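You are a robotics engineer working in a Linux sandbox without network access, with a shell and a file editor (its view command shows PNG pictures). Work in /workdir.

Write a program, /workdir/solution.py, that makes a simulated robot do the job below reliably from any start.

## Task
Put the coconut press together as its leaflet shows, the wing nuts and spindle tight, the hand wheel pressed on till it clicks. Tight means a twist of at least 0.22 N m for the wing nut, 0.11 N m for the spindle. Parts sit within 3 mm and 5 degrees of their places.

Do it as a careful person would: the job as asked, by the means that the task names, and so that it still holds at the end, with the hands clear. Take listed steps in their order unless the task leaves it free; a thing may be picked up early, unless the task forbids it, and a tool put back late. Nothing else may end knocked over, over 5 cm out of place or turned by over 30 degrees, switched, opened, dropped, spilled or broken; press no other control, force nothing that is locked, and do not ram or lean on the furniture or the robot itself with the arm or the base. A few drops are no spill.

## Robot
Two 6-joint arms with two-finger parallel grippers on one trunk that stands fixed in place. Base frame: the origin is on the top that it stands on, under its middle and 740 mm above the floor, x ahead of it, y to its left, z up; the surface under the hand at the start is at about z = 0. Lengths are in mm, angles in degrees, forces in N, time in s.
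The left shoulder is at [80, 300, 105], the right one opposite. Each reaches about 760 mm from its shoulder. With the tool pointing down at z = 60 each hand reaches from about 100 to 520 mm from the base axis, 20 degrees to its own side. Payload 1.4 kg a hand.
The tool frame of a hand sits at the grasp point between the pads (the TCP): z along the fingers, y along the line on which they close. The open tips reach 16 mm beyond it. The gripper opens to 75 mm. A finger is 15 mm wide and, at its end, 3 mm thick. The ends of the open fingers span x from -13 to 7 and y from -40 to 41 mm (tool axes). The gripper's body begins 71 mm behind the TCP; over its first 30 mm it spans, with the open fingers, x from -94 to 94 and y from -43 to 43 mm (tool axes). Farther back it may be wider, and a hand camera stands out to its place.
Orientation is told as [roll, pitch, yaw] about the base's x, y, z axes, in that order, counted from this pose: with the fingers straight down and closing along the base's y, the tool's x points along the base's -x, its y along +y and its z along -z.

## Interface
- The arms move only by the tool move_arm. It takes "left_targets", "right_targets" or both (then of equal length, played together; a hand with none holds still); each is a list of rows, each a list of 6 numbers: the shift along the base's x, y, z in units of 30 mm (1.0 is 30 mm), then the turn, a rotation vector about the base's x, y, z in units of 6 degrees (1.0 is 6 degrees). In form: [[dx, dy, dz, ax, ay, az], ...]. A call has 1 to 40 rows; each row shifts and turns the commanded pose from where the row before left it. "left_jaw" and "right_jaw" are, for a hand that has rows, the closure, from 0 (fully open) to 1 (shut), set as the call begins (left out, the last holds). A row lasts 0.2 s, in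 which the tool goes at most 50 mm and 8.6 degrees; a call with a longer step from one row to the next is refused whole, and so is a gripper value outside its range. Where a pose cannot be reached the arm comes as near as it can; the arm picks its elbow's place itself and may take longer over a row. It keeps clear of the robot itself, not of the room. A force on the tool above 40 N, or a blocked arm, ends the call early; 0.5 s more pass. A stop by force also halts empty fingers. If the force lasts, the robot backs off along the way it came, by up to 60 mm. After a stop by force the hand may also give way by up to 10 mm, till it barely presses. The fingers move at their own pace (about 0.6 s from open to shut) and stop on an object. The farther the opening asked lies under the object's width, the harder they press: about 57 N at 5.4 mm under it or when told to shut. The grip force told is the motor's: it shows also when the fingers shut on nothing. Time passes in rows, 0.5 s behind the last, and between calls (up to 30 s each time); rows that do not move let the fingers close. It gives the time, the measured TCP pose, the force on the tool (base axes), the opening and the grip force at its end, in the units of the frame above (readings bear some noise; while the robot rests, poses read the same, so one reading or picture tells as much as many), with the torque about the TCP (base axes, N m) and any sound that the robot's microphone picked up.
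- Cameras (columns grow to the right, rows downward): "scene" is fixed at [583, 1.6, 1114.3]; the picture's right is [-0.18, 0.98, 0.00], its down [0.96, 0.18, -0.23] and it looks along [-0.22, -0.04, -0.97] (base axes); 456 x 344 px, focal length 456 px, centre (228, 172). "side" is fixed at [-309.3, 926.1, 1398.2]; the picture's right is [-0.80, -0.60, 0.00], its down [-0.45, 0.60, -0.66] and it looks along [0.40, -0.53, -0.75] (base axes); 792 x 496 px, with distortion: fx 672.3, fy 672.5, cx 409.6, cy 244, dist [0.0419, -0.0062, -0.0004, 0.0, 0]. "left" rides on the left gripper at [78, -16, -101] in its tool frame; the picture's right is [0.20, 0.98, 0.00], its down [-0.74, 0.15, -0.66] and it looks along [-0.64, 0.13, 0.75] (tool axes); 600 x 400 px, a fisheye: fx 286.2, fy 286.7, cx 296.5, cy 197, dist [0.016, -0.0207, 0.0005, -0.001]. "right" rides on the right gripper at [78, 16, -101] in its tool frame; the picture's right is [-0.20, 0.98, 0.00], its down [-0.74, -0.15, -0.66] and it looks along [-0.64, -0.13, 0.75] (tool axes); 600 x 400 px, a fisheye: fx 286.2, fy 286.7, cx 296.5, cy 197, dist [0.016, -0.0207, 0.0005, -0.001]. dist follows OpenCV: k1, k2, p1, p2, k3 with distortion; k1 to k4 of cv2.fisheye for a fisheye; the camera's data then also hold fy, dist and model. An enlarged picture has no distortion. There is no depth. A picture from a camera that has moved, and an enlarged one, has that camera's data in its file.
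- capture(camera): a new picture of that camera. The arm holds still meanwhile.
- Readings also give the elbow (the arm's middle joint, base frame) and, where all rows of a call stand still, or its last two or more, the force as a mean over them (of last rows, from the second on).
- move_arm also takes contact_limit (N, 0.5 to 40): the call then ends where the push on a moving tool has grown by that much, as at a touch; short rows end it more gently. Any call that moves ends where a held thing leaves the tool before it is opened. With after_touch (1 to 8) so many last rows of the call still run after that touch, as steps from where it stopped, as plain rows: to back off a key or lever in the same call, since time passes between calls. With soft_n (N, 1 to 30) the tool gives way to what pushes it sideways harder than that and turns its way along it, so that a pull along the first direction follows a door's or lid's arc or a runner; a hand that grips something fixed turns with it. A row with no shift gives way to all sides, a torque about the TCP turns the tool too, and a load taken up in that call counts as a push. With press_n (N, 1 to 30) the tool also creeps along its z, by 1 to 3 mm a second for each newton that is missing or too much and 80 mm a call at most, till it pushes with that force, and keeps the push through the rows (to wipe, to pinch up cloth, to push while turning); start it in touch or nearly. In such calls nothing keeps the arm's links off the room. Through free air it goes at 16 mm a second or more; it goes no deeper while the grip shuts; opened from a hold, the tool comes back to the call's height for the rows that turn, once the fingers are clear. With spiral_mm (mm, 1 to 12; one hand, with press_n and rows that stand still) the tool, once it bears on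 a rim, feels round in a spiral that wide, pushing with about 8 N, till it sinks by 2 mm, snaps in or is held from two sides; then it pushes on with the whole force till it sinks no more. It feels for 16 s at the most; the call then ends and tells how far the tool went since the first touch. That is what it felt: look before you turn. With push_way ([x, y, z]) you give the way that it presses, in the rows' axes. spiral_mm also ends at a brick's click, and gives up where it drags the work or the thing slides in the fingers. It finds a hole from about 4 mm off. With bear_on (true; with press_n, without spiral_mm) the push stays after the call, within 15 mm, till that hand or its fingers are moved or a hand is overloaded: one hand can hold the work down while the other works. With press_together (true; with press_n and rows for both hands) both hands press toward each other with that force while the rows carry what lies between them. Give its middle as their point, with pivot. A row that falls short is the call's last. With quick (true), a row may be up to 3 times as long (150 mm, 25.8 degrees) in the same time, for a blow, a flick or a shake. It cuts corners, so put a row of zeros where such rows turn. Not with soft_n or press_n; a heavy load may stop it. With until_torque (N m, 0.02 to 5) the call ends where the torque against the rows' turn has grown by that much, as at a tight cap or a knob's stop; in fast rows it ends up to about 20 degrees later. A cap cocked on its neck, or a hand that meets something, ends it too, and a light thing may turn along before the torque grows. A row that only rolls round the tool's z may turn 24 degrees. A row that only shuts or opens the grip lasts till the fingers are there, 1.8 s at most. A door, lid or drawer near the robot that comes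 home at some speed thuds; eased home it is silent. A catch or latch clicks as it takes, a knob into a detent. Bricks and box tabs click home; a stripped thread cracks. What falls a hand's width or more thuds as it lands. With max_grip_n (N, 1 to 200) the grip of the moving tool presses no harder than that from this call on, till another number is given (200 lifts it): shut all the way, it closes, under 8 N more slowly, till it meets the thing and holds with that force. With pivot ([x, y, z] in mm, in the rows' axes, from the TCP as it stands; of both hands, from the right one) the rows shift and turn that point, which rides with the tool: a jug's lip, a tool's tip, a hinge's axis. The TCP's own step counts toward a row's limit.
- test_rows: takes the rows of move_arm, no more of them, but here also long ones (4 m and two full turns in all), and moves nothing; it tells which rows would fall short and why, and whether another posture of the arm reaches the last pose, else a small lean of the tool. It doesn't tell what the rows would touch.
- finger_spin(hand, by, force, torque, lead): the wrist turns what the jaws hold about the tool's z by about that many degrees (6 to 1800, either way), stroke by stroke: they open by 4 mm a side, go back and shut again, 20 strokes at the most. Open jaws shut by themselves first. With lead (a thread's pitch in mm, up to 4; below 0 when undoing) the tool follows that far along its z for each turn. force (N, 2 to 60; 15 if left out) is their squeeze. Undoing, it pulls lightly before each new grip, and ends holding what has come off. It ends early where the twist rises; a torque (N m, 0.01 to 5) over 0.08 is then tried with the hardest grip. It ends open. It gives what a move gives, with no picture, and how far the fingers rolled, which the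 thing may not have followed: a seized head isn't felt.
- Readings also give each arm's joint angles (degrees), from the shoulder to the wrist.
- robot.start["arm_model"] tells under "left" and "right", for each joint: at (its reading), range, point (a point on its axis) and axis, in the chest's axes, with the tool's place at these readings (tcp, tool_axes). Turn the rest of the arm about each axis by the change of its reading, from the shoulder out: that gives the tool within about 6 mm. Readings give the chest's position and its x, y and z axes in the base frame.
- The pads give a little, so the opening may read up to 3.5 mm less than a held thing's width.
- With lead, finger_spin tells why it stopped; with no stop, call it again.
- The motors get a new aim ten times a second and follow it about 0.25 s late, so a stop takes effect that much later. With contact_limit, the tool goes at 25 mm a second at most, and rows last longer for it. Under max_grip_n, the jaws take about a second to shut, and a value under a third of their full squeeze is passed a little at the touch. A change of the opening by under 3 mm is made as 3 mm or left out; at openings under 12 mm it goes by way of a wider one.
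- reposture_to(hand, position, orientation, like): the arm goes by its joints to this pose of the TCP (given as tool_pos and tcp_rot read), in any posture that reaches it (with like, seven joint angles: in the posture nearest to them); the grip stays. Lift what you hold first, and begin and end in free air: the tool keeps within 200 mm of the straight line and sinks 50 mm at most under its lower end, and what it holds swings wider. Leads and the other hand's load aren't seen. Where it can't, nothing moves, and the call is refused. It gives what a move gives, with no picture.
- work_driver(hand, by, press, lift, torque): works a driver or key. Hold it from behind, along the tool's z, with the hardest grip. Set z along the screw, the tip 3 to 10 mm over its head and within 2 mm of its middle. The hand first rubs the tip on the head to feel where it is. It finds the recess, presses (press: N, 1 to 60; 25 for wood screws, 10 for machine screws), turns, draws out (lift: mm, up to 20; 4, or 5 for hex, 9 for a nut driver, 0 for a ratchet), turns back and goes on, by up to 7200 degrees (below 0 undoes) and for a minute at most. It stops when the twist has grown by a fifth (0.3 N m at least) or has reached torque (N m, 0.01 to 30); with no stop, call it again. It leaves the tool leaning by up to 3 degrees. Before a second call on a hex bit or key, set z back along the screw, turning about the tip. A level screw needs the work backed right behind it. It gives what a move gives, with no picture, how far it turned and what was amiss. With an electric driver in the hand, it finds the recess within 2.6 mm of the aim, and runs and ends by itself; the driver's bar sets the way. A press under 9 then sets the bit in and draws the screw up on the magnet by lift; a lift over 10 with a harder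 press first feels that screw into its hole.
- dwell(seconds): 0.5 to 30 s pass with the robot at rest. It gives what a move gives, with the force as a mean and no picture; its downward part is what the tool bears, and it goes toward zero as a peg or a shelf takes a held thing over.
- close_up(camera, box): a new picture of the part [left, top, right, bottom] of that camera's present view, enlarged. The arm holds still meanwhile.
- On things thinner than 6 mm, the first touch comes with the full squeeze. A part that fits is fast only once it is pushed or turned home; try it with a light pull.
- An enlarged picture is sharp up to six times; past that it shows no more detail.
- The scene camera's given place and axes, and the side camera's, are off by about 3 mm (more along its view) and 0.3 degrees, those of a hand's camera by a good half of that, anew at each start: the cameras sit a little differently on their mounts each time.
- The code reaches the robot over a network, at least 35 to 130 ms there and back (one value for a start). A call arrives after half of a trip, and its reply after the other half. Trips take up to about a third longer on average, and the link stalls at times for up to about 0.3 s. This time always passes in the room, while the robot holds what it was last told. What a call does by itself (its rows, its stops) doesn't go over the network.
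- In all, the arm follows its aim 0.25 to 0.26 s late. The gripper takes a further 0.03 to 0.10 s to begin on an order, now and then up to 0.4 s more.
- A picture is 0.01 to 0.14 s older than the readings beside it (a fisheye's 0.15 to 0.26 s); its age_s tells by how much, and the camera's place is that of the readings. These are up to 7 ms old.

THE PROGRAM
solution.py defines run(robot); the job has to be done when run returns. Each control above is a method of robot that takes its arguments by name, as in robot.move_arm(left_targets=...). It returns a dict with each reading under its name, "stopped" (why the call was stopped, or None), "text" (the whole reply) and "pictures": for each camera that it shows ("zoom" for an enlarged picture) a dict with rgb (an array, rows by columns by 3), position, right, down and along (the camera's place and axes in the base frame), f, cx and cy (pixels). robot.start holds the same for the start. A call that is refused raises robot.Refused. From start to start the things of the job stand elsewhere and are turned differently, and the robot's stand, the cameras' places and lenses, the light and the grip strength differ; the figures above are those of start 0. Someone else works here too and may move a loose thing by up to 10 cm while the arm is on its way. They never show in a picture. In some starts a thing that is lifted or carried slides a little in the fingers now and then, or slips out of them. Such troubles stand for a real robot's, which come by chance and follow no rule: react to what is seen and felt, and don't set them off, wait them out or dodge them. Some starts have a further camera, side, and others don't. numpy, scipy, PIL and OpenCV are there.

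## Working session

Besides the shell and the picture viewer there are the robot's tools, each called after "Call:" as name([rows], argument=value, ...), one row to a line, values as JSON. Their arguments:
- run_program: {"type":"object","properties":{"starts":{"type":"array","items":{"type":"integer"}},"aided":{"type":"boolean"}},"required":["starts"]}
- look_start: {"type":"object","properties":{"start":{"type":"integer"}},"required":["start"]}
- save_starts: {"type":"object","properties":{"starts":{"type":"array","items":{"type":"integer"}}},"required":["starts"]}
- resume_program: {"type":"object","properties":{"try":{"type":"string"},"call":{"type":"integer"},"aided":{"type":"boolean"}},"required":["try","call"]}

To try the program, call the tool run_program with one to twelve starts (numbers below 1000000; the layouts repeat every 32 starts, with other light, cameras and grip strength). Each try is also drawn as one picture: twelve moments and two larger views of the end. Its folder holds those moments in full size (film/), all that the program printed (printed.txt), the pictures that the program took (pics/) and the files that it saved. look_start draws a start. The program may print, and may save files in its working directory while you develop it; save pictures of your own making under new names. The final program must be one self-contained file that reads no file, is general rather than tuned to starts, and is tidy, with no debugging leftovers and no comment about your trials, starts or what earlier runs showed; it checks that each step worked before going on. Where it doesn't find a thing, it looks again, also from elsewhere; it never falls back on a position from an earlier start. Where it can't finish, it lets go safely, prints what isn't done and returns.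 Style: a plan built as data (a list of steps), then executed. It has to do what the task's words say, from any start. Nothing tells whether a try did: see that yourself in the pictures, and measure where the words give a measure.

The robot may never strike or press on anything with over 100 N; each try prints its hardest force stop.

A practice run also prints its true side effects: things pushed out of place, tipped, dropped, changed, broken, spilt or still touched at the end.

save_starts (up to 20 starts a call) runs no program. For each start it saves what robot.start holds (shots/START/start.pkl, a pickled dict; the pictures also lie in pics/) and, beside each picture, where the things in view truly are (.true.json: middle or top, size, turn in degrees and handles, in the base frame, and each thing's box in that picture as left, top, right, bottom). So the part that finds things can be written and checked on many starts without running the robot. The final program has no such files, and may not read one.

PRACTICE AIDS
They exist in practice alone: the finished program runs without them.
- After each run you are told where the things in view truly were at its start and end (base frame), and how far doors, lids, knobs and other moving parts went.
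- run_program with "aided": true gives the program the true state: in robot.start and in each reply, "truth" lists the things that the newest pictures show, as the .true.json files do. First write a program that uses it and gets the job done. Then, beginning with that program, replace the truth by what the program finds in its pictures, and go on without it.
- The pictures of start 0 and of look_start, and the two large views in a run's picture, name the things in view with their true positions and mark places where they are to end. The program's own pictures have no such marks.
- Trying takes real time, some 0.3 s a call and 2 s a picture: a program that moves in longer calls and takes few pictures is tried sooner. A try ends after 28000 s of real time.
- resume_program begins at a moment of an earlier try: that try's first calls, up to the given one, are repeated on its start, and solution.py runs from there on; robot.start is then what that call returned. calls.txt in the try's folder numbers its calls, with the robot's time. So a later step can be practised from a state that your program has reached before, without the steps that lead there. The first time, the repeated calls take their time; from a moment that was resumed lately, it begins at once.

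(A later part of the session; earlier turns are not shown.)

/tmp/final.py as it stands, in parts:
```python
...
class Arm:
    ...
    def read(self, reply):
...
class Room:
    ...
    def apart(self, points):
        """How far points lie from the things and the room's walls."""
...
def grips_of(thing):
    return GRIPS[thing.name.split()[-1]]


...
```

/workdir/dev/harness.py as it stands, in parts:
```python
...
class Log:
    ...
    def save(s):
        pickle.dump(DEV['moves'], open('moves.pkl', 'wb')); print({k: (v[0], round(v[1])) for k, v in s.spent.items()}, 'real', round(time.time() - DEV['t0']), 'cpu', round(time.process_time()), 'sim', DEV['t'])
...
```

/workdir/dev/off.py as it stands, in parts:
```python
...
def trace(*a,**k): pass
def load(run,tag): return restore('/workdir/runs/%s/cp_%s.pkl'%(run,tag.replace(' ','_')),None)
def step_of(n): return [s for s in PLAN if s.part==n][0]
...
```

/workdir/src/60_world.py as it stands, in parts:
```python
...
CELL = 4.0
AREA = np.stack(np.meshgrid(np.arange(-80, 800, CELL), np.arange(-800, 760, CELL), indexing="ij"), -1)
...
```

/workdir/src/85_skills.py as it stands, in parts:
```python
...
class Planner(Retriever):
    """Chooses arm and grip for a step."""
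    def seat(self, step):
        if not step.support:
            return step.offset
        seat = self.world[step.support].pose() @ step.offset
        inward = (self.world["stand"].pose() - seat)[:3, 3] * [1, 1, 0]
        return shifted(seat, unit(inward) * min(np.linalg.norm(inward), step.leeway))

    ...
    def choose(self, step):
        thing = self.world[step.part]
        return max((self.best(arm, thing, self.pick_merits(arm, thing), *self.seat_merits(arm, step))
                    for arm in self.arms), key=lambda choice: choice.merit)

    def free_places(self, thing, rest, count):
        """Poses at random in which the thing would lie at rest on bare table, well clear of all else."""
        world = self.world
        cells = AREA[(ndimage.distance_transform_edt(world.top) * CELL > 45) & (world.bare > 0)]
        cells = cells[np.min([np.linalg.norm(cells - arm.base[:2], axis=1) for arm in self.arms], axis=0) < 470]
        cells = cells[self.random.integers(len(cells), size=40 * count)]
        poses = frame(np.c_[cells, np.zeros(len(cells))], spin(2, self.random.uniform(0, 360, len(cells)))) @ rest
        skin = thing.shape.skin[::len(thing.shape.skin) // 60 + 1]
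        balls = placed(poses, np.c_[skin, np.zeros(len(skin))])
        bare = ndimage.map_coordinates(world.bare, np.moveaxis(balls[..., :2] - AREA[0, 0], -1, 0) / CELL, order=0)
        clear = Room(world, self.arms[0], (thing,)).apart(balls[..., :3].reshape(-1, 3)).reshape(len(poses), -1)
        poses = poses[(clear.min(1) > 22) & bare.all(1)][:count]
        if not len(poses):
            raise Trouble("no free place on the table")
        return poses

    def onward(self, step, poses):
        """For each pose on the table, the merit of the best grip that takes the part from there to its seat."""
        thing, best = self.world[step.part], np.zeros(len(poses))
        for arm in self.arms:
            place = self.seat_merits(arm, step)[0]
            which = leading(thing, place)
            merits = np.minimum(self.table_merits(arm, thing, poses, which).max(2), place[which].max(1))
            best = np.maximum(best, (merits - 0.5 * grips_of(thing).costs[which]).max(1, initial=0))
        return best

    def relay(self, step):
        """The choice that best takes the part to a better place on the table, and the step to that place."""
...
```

```bash
cd /workdir && python3 - <<'E'
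import glob,re,json,os,numpy as np
from PIL import Image, ImageDraw
d='runs/044_start213/'
calls=[l.split() for l in open(d+'calls.txt')]
pic=[c for c in calls if c[3] in('capture','close_up')]
fs=sorted(glob.glob(d+'pics/*.json'),key=lambda f:int(re.findall(r'/(\d+)_',f)[-1]))[4:]
sel=[(c,f) for c,f in zip(pic,fs) if 805<=int(c[0])<=850]
W=Image.new('RGB',(7*270,3*270))
for i,(c,f) in enumerate(sel[:21]):
    j=json.load(open(f)); print(c[0],c[1],os.path.basename(f),j['position'])
    im=Image.open(f[:-4]+'png').convert('RGB'); im.thumbnail((270,270)); p=((i%7)*270,(i//7)*270)
    W.paste(im,p); ImageDraw.Draw(W).text((p[0]+2,p[1]+2),'%s %ss'%(c[0],c[1]),fill=(255,255,0))
W.save('/tmp/m.png')
E
```

```text
805 1199.3 859_right.json [299.6, -494.0, 171.7]
806 1199.6 860_zoom.json [299.8, -494.1, 171.6]
807 1199.9 861_zoom.json [299.8, -494.1, 171.6]
810 1202.1 864_zoom.json [297.8, -496.8, 151.8]
812 1204.4 866_zoom.json [298.2, -497.8, 122.5]
815 1208.8 870_zoom.json [297.5, -496.8, 156.0]
818 1219.7 873_right.json [117.7, -515.5, 151.4]
819 1219.8 874_zoom.json [117.7, -515.6, 151.3]
821 1221.7 876_zoom.json [118.6, -515.9, 132.9]
823 1223.4 878_zoom.json [118.9, -514.5, 128.9]
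826 1227.0 881_zoom.json [118.7, -515.1, 158.8]
827 1227.2 882_zoom.json [289.8, -48.9, 1188.7]
828 1227.4 883_zoom.json [6.6, -759.8, 929.2]
830 1235.0 885_right.json [56.5, -506.9, 201.9]
831 1235.2 886_zoom.json [56.6, -507.0, 201.8]
832 1235.4 887_zoom.json [56.6, -507.0, 201.8]
835 1237.7 890_zoom.json [54.7, -507.1, 181.9]
837 1240.0 892_zoom.json [54.2, -504.5, 152.5]
844 1255.2 899_zoom.json [289.8, -48.9, 1188.7]
845 1255.3 900_scene.json [289.8, -48.9, 1188.7]
846 1255.8 901_side.json [6.6, -759.8, 929.2]
```

View /tmp/m.png

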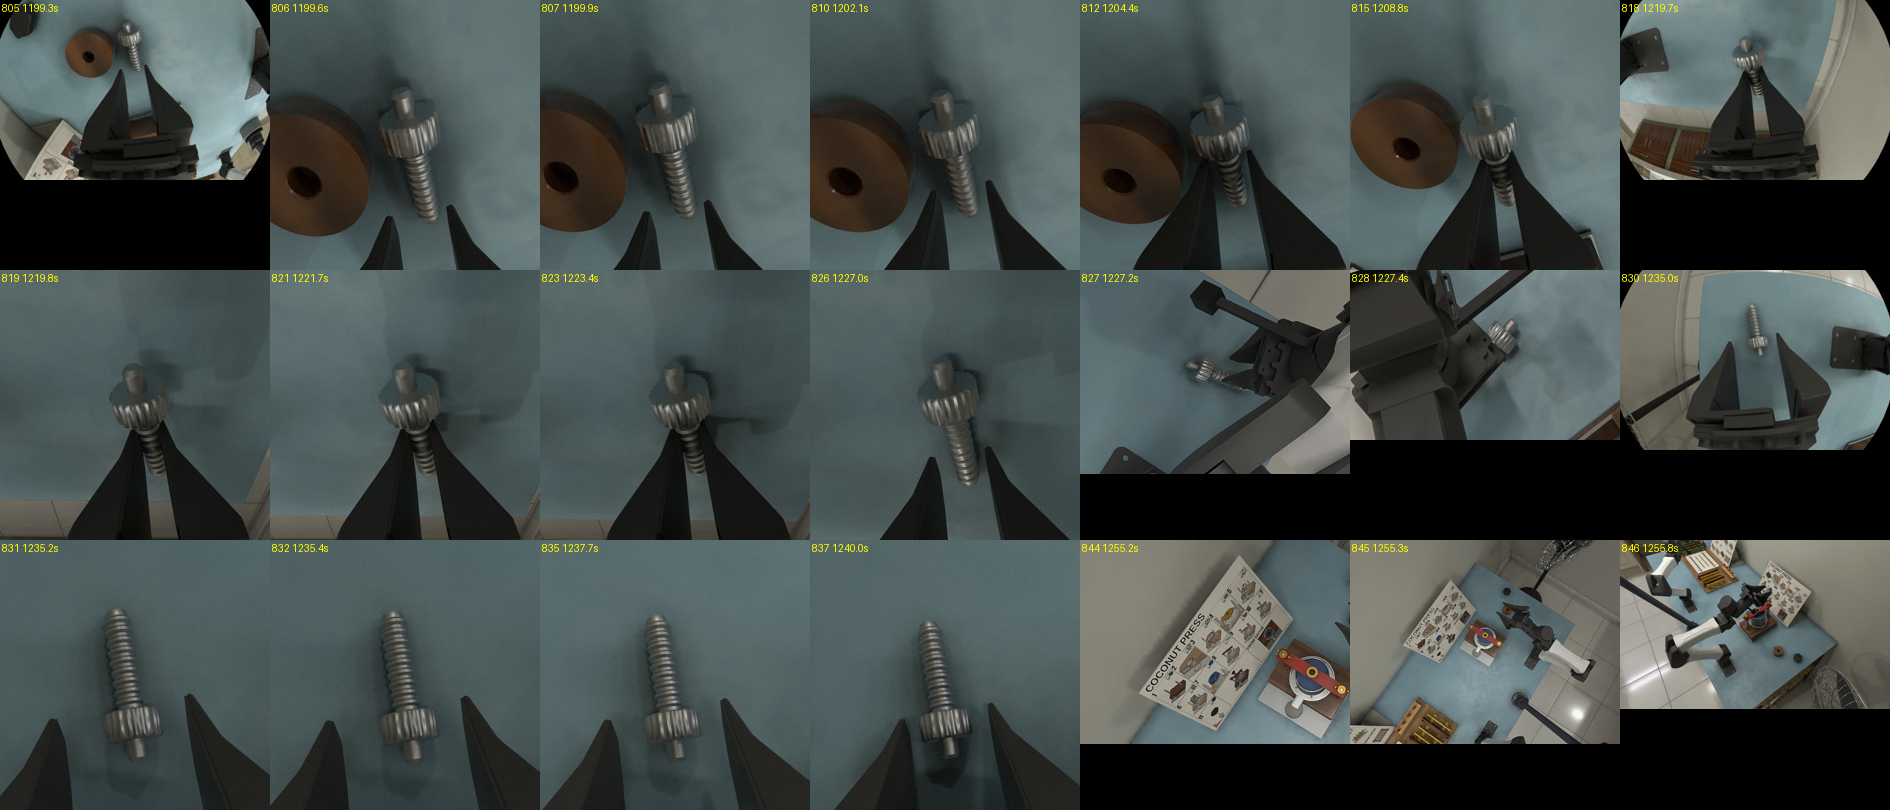

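```bash
cd /workdir && cp -r src src_c14
ls runs/040_start184/ runs/035_start160 | head -50; grep -n "\.top\b\|\.bare\b\|distance_transform" src/*.py; grep -h "choose .* None" runs/03[56]_*/trace.txt runs/040_*/trace.txt | cut -c1-140; cat dev/planall.sh dev/par.sh; cat dev/final.sh
```

```text
runs/035_start160:
calls.txt
cp_bag.pkl
cp_beaker.pkl
cp_begun.pkl
cp_crossbar.pkl
cp_cylinder.pkl
cp_end.pkl
cp_first_nut.pkl
cp_pan.pkl
cp_piston.pkl
cp_second_nut.pkl
cp_sieve.pkl
cp_spindle.pkl
cp_wheel.pkl
film
film.png
moves.pkl
ov0001.jpg
ov0002.jpg
ov0003.jpg
ov0004.jpg
ov0005.jpg
ov0006.jpg
ov0007.jpg
ov0008.jpg
ov0009.jpg
ov0010.jpg
ov0011.jpg
ov0012.jpg
ov0013.jpg
ov0014.jpg
ov0015.jpg
ov0016.jpg
ov0017.jpg
ov0018.jpg
ov0019.jpg
ov0020.jpg
ov0021.jpg
ov0022.jpg
ov0023.jpg
ov0024.jpg
ov0025.jpg
ov0026.jpg
ov0027.jpg
ov0028.jpg
ov0029.jpg
ov0030.jpg
ov0031.jpg
ov0032.jpg
src/10_geometry.py:158:        return low[1], ndimage.distance_transform_edt(solid == 0).T / 2
src/60_world.py:34:        self.top, self.bare = np.zeros((2, *AREA.shape[:2]), np.uint8)
src/60_world.py:38:            self.bare[:] = (labels > 0) & (np.bincount(labels.ravel())[labels] > 400)
src/60_world.py:39:            cells = np.argwhere(self.bare)
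src/60_world.py:41:                cv2.fillConvexPoly(self.top, cv2.convexHull(cells[:, ::-1].astype(np.int32)), 1)
src/60_world.py:84:            T, score = flat(0, 0, yaw), self.top * within
src/60_world.py:114:        self.top, self.bare, self.warm = np.zeros((3, *AREA.shape[:2]), np.uint8)
src/60_world.py:229:        self.odd |= ndimage.binary_opening(seen - plain > 0.6) & ndimage.binary_fill_holes(survey.bare)
src/60_world.py:230:        self.bare |= survey.bare * near
src/60_world.py:232:            self.top |= survey.top
src/60_world.py:242:        warm = ndimage.binary_closing(self.warm, iterations=3) & (self.bare == 0) & (self.top > 0)
src/60_world.py:246:            depth = ndimage.distance_transform_edt(ndimage.binary_fill_holes(labels == k)) * CELL
src/70_plan.py:15:        reach = np.vstack([AREA[world.top > 0], [(0, -410)]] + [apply(pose, shape.corners)[:, :2]
src/80_moves.py:104:        weight = (1 + 6 * world.odd) * (world.top & ~world.warm) * within * free
src/82_fallen.py:88:        shown = (shown + survey.map(colour, 16.0)) / 2 * world.top
src/85_skills.py:84:        cells = AREA[(ndimage.distance_transform_edt(world.top) * CELL > 45) & (world.bare > 0)]
src/85_skills.py:90:        bare = ndimage.map_coordinates(world.bare, np.moveaxis(balls[..., :2] - AREA[0, 0], -1, 0) / CELL, order=0)
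src/85_skills.py:174:        inland, now = ndimage.distance_transform_edt(self.world.top) * CELL, room.apart(skin).min()
514 534 choose first nut None right 2.04 43.60 40.00 [328.00 -288.00 0.00]
958 1535 choose wheel None right 3.17 48.50 10.00 [396.00 -348.00 0.00]
636 842 choose second nut None right 1.22 20.70 30.00 [48.00 -524.00 0.00]
818 1220 choose spindle None right 2.95 27.60 50.00 [152.93 -509.35 6.44]
597 749 choose second nut None right 2.89 20.70 10.00 [324.00 -460.00 0.00]
142 127 choose pan None left 3.22 3 10.00 [152.00 104.00 0.00]
618 798 choose second nut None right 2.00 20.70 20.00 [204.00 -476.00 0.00]
806 1189 choose spindle None right 2.90 27.60 60.00 [194.23 -480.51 6.44]
923 1451 choose wheel None right 3.12 48.50 20.00 [324.00 -188.00 0.00]
126 142 choose pan None left 3.20 3 10.00 [32.00 580.00 0.00]
634 859 choose second nut None right 3.07 20.70 30.00 [236.00 -164.00 0.00]
932 1530 choose wheel None right 1.78 54.60 30.00 [268.00 -104.00 0.00]
946 1568 choose wheel None right 1.71 54.60 30.00 [192.00 -132.00 0.00]
145 154 choose pan None left 3.22 3 10.00 [56.00 548.00 0.00]
490 474 choose first nut None right 3.10 20.70 10.00 [168.00 -56.00 0.00]
888 1290 choose spindle None right 1.51 13.40 82.00 [209.96 -88.43 6.44]
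674 852 choose second nut None right 3.07 20.70 30.00 [220.00 -8.00 0.00]
938 1381 choose spindle None right 2.68 27.60 100.00 [405.43 -215.44 6.44]
672 858 choose second nut None right 3.12 20.70 20.00 [352.00 -176.00 0.00]
619 793 choose second nut None right 3.15 20.70 20.00 [216.00 -96.00 0.00]
806 1226 choose spindle None right 3.00 27.60 40.00 [428.43 -324.27 6.44]
801 1083 choose spindle None right 2.08 13.40 82.00 [52.49 -543.32 6.44]
412 382 choose first nut None right 1.81 43.60 20.00 [284.00 84.00 0.00]
755 1132 choose spindle None right 3.00 27.60 40.00 [278.98 -526.59 6.44]
892 1425 choose wheel None right 3.17 48.50 10.00 [244.00 -492.00 0.00]
738 1058 choose spindle None right 2.63 27.60 105.00 [148.62 -434.69 6.44]
674 880 choose second nut None right 0.96 43.60 30.00 [108.00 16.00 0.00]
893 1339 choose spindle None right 2.56 27.60 125.00 [232.64 75.78 6.44]
398 364 choose first nut None left 3.02 20.70 10.00 [44.00 692.00 0.00]
728 1100 choose spindle None right 2.23 27.60 40.00 [354.93 -289.81 6.44]
886 1253 choose spindle None right 1.91 27.60 100.00 [280.79 31.75 6.44]
492 475 choose first nut None right 3.07 20.70 30.00 [244.00 -84.00 0.00]
121 117 choose pan None left 3.22 3 10.00 [56.00 552.00 0.00]
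647 882 choose second nut None right 3.08 20.70 20.00 [252.00 -128.00 0.00]
822 1260 choose spindle None right 3.00 27.60 40.00 [506.50 -355.44 6.44]
448 412 choose first nut None right 2.04 43.60 40.00 [412.00 -348.00 0.00]
894 1390 choose wheel None right 3.01 48.50 10.00 [428.00 -364.00 0.00]
493 507 choose first nut None right 1.38 20.70 30.00 [152.00 -484.00 0.00]
894 1312 choose spindle None right 2.95 27.60 50.00 [468.93 -501.00 6.44]
697 875 choose second nut None right 2.95 20.70 10.00 [352.00 -432.00 0.00]
#!/bin/bash
export OMP_NUM_THREADS=1 OPENBLAS_NUM_THREADS=1
cd /workdir; python3 dev/planall.py 0 "$@" > /tmp/p0 2>&1 & python3 dev/planall.py 1 "$@" > /tmp/p1 2>&1; wait; cat /tmp/p0 /tmp/p1 | sort
#!/bin/bash
# par.sh script mode: run over all samples on two cores
export OMP_NUM_THREADS=1; python3 $1 $2 $(seq 0 2 73) > /tmp/a.txt 2>&1 & python3 $1 $2 $(seq 1 2 73) > /tmp/b.txt 2>&1; wait; tail -c 2500 /tmp/a.txt; echo; tail -c 2500 /tmp/b.txt
#!/bin/bash
# build the final solution.py: src without the trace lines
cd /workdir; python3 - <<'P'
import glob, ast
parts = []
for f in sorted(glob.glob('src/*.py')):
    lines = [l for l in open(f).read().rstrip('\n').split('\n') if not l.strip().startswith('trace(')]
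    parts.append('\n'.join(lines))
text = '\n\n\n'.join(parts) + '\n'
ast.parse(text); assert ' trace(' not in text
open('${1:-solution.py}'.replace('${1:-solution.py}', __import__('os').environ.get('OUT', 'solution.py')), 'w').write(text)
P
```

```bash
cd /workdir && python3 - <<'E'
p='src/85_skills.py'; s=open(p).read()
s=s.replace('''    def free_places(self, thing, rest, count):
        """Poses at random in which the thing would lie at rest on bare table, well clear of all else."""
        world = self.world
        cells = AREA[(ndimage.distance_transform_edt(world.top) * CELL > 45) & (world.bare > 0)]
''','''    def inland(self):
        """How far each cell of the table lies from its edge."""
        return ndimage.distance_transform_edt(self.world.top) * CELL

    def free_places(self, thing, rest, count):
        """Poses at random in which the thing would lie at rest on bare table, well clear of all else."""
        world = self.world
        cells = AREA[(self.inland() > 45) & (world.bare > 0)]
''')
s=s.replace('''        """For each pose on the table, the merit of the best grip that takes the part from there to its seat."""
''','''        """For each pose on the table, the merit of the best grip from there to the seat; less near the table's edge."""
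''')
s=s.replace('''            best = np.maximum(best, (merits - 0.5 * grips_of(thing).costs[which]).max(1, initial=0))
        return best
''','''            best = np.maximum(best, (merits - 0.5 * grips_of(thing).costs[which]).max(1, initial=0))
        inland = ndimage.map_coordinates(self.inland(), (poses[:, :2, 3] - AREA[0, 0]).T / CELL, order=0)
        return best * np.interp(inland, (45, 220), (0.6, 1))
''')
s=s.replace("inland, now = ndimage.distance_transform_edt(self.world.top) * CELL, room.apart(skin).min()","inland, now = self.inland(), room.apart(skin).min()")
open(p,'w').write(s)
E
diff src/85_skills.py src_c14/85_skills.py
cat > dev/relays.py <<'E'
import sys,glob,re,time
exec(open('/workdir/dev/off.py').read())
cases=[]
for f in sorted(glob.glob('/workdir/runs/03[56]_*/trace.txt')+glob.glob('/workdir/runs/040_*/trace.txt')):
    for n in dict.fromkeys(re.findall(r'choose (.*?) None',open(f).read())): cases.append((f.split('/')[-2],n))
new=Planner.onward
def old(self,step,poses):
    d=ndimage.map_coordinates(self.inland(),(poses[:,:2,3]-AREA[0,0]).T/CELL,order=0)
    return new(self,step,poses)/np.interp(d,(45,220),(0.6,1))
for run,n in cases[int(sys.argv[1])::2]:
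    out=[]
    for f in (old,new):
        Planner.onward=f; w=load(run,n); st=step_of(n)
        if not w.world[n].known or w.world[n].parent: out.append('n/a'); continue
        direct=w.choose(st).merit; ch,rl=w.relay(st)
        if rl.offset is None: out.append('none'); continue
        d=ndimage.map_coordinates(w.inland(),(rl.offset[None,:2,3]-AREA[0,0]).T/CELL,order=0)[0]
        out.append('merit %.2f onward %.2f edge %3.0f %s'%(ch.merit,old(w,st,rl.offset[None])[0],d,'relay' if ch.merit>(direct and direct+.25) else 'DIRECT'))
    print(run,'%-10s'%n,'direct %.2f'%direct,' | '.join(out),flush=True)
E
export OMP_NUM_THREADS=1 OPENBLAS_NUM_THREADS=1; timeout 560 python3 dev/relays.py 0 > /tmp/r0 2>&1 & timeout 560 python3 dev/relays.py 1 > /tmp/r1 2>&1; wait; cat /tmp/r0 /tmp/r1 | sort
```

```text
81,84d80
<     def inland(self):
<         """How far each cell of the table lies from its edge."""
<         return ndimage.distance_transform_edt(self.world.top) * CELL
< 
88c84
<         cells = AREA[(self.inland() > 45) & (world.bare > 0)]
---
>         cells = AREA[(ndimage.distance_transform_edt(world.top) * CELL > 45) & (world.bare > 0)]
102c98
<         """For each pose on the table, the merit of the best grip from there to the seat; less near the table's edge."""
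---
>         """For each pose on the table, the merit of the best grip that takes the part from there to its seat."""
109,110c105
<         inland = ndimage.map_coordinates(self.inland(), (poses[:, :2, 3] - AREA[0, 0]).T / CELL, order=0)
<         return best * np.interp(inland, (45, 220), (0.6, 1))
---
>         return best
179c174
<         inland, now = self.inland(), room.apart(skin).min()
---
>         inland, now = ndimage.distance_transform_edt(self.world.top) * CELL, room.apart(skin).min()
035_start160 first nut  direct 0.00 merit 2.04 onward 1.22 edge 232 relay | merit 2.04 onward 1.22 edge 232 relay
035_start160 wheel      direct 0.00 merit 3.17 onward 1.20 edge 172 relay | merit 3.17 onward 1.20 edge 272 relay
035_start161 second nut direct 0.00 merit 1.22 onward 1.00 edge 152 relay | merit 1.22 onward 1.00 edge 368 relay
035_start161 spindle    direct 0.00 merit 2.95 onward 1.18 edge 168 relay | merit 2.95 onward 1.18 edge 260 relay
035_start163 second nut direct 0.90 merit 2.89 onward 1.20 edge  64 relay | merit 2.89 onward 1.20 edge 220 relay
035_start167 pan        direct 0.00 merit 3.22 onward 1.25 edge 212 relay | merit 3.22 onward 1.25 edge 228 relay
035_start168 second nut direct 0.00 merit 2.00 onward 1.20 edge  48 relay | merit 2.00 onward 1.20 edge 320 relay
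035_start168 spindle    direct 0.00 merit 2.90 onward 1.18 edge  44 relay | merit 2.88 onward 1.16 edge 272 relay
036_start172 wheel      direct 1.63 merit 3.12 onward 1.20 edge  48 relay | merit 3.12 onward 1.20 edge 256 relay
036_start174 pan        direct 2.60 merit 3.20 onward 1.23 edge 168 relay | merit 3.20 onward 1.23 edge 223 relay
036_start174 second nut direct 0.00 merit 3.07 onward 1.21 edge 260 relay | merit 3.07 onward 1.21 edge 260 relay
036_start174 wheel      direct 0.00 merit 1.78 onward 1.20 edge 320 relay | merit 1.78 onward 1.20 edge 320 relay
036_start176 first nut  direct 0.00 merit 3.10 onward 1.23 edge 227 relay | merit 3.10 onward 1.23 edge 227 relay
036_start176 pan        direct 2.48 merit 3.22 onward 1.25 edge 168 relay | merit 3.17 onward 1.25 edge 204 relay
036_start176 spindle    direct 0.00 merit 1.51 onward 1.18 edge 261 relay | merit 1.51 onward 1.18 edge 261 relay
036_start177 second nut direct 0.00 merit 3.07 onward 1.20 edge 276 relay | merit 3.12 onward 1.20 edge 292 relay
036_start177 spindle    direct 1.12 merit 2.68 onward 1.18 edge 212 relay | merit 2.66 onward 1.18 edge 212 relay
036_start178 second nut direct 0.00 merit 3.12 onward 1.23 edge 196 relay | merit 3.10 onward 1.23 edge 328 relay
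036_start179 second nut direct 0.00 merit 3.15 onward 1.23 edge 268 relay | merit 3.15 onward 1.23 edge 268 relay
036_start180 spindle    direct 1.58 merit 3.00 onward 1.18 edge 208 relay | merit 2.96 onward 1.18 edge 208 relay
036_start181 spindle    direct 1.30 merit 2.08 onward 1.18 edge  82 relay | merit 2.08 onward 1.18 edge 300 relay
036_start182 first nut  direct 0.00 merit 1.81 onward 1.08 edge 360 relay | merit 1.85 onward 0.94 edge 240 relay
036_start182 spindle    direct 0.00 merit 3.00 onward 1.18 edge  44 relay | merit 3.00 onward 1.18 edge 252 relay
036_start182 wheel      direct 0.00 merit 3.17 onward 1.20 edge  80 relay | merit 3.17 onward 1.20 edge 252 relay
036_start183 spindle    direct 1.23 merit 2.63 onward 1.14 edge  88 relay | merit 2.63 onward 1.14 edge 276 relay
040_start184 second nut direct 2.92 merit 3.08 onward 1.20 edge 284 DIRECT | merit 3.08 onward 1.20 edge 284 DIRECT
040_start184 spindle    direct 0.00 merit 2.56 onward 1.16 edge 292 relay | merit 2.56 onward 1.16 edge 292 relay
040_start185 first nut  direct 0.00 merit 3.02 onward 1.20 edge 106 relay | merit 3.02 onward 1.20 edge 248 relay
040_start185 spindle    direct 0.00 merit 2.23 onward 1.12 edge  88 relay | merit 1.90 onward 1.18 edge 259 relay
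040_start188 spindle    direct 0.00 merit 1.91 onward 1.18 edge 368 relay | merit 2.46 onward 0.92 edge 260 relay
040_start190 first nut  direct 0.00 merit 3.07 onward 1.20 edge 304 relay | merit 3.07 onward 1.20 edge 304 relay
040_start191 pan        direct 0.00 merit 3.22 onward 1.25 edge 160 relay | merit 3.13 onward 1.23 edge 216 relay
040_start191 second nut direct 0.00 merit 3.08 onward 1.20 edge 252 relay | merit 3.08 onward 1.20 edge 252 relay
040_start191 spindle    direct 0.00 merit 3.00 onward 1.18 edge  24 relay | merit 2.99 onward 1.17 edge 224 relay
040_start192 first nut  direct 0.00 merit 2.04 onward 1.22 edge 176 relay | merit 2.04 onward 1.22 edge 228 relay
040_start192 wheel      direct 0.00 merit 3.01 onward 1.20 edge 160 relay | merit 3.01 onward 1.20 edge 264 relay
040_start193 first nut  direct 0.00 merit 1.38 onward 1.20 edge 192 relay | merit 1.38 onward 1.20 edge 436 relay
040_start193 spindle    direct 0.00 merit 2.95 onward 1.18 edge 176 relay | merit 2.91 onward 1.14 edge 348 relay
040_start195 second nut direct 0.00 merit 2.95 onward 1.20 edge  96 relay | merit 2.95 onward 1.20 edge 280 relay
```

```bash
cd /workdir && dev/final.sh && python3 dev/lint.py solution.py; cp solution.py dev/final_v2.py; diff dev/final_v1.py solution.py; df -h /workdir | tail -1
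```

```text
word 37     return v / (sine + 1e-15) * np.degrees(np.arctan2(sine, (np.trace(R[:3, :3]) - 1) / 2))
2780 lines
2168a2169,2172
>     def inland(self):
>         """How far each cell of the table lies from its edge."""
>         return ndimage.distance_transform_edt(self.world.top) * CELL
> 
2172c2176
<         cells = AREA[(ndimage.distance_transform_edt(world.top) * CELL > 45) & (world.bare > 0)]
---
>         cells = AREA[(self.inland() > 45) & (world.bare > 0)]
2186c2190
<         """For each pose on the table, the merit of the best grip that takes the part from there to its seat."""
---
>         """For each pose on the table, the merit of the best grip from there to the seat; less near the table's edge."""
2193c2197,2198
<         return best
---
>         inland = ndimage.map_coordinates(self.inland(), (poses[:, :2, 3] - AREA[0, 0]).T / CELL, order=0)
>         return best * np.interp(inland, (45, 220), (0.6, 1))
2262c2267
<         inland, now = ndimage.distance_transform_edt(self.world.top) * CELL, room.apart(skin).min()
---
>         inland, now = self.inland(), room.apart(skin).min()
/dev/vda        252G   49G   33G  61% /
```

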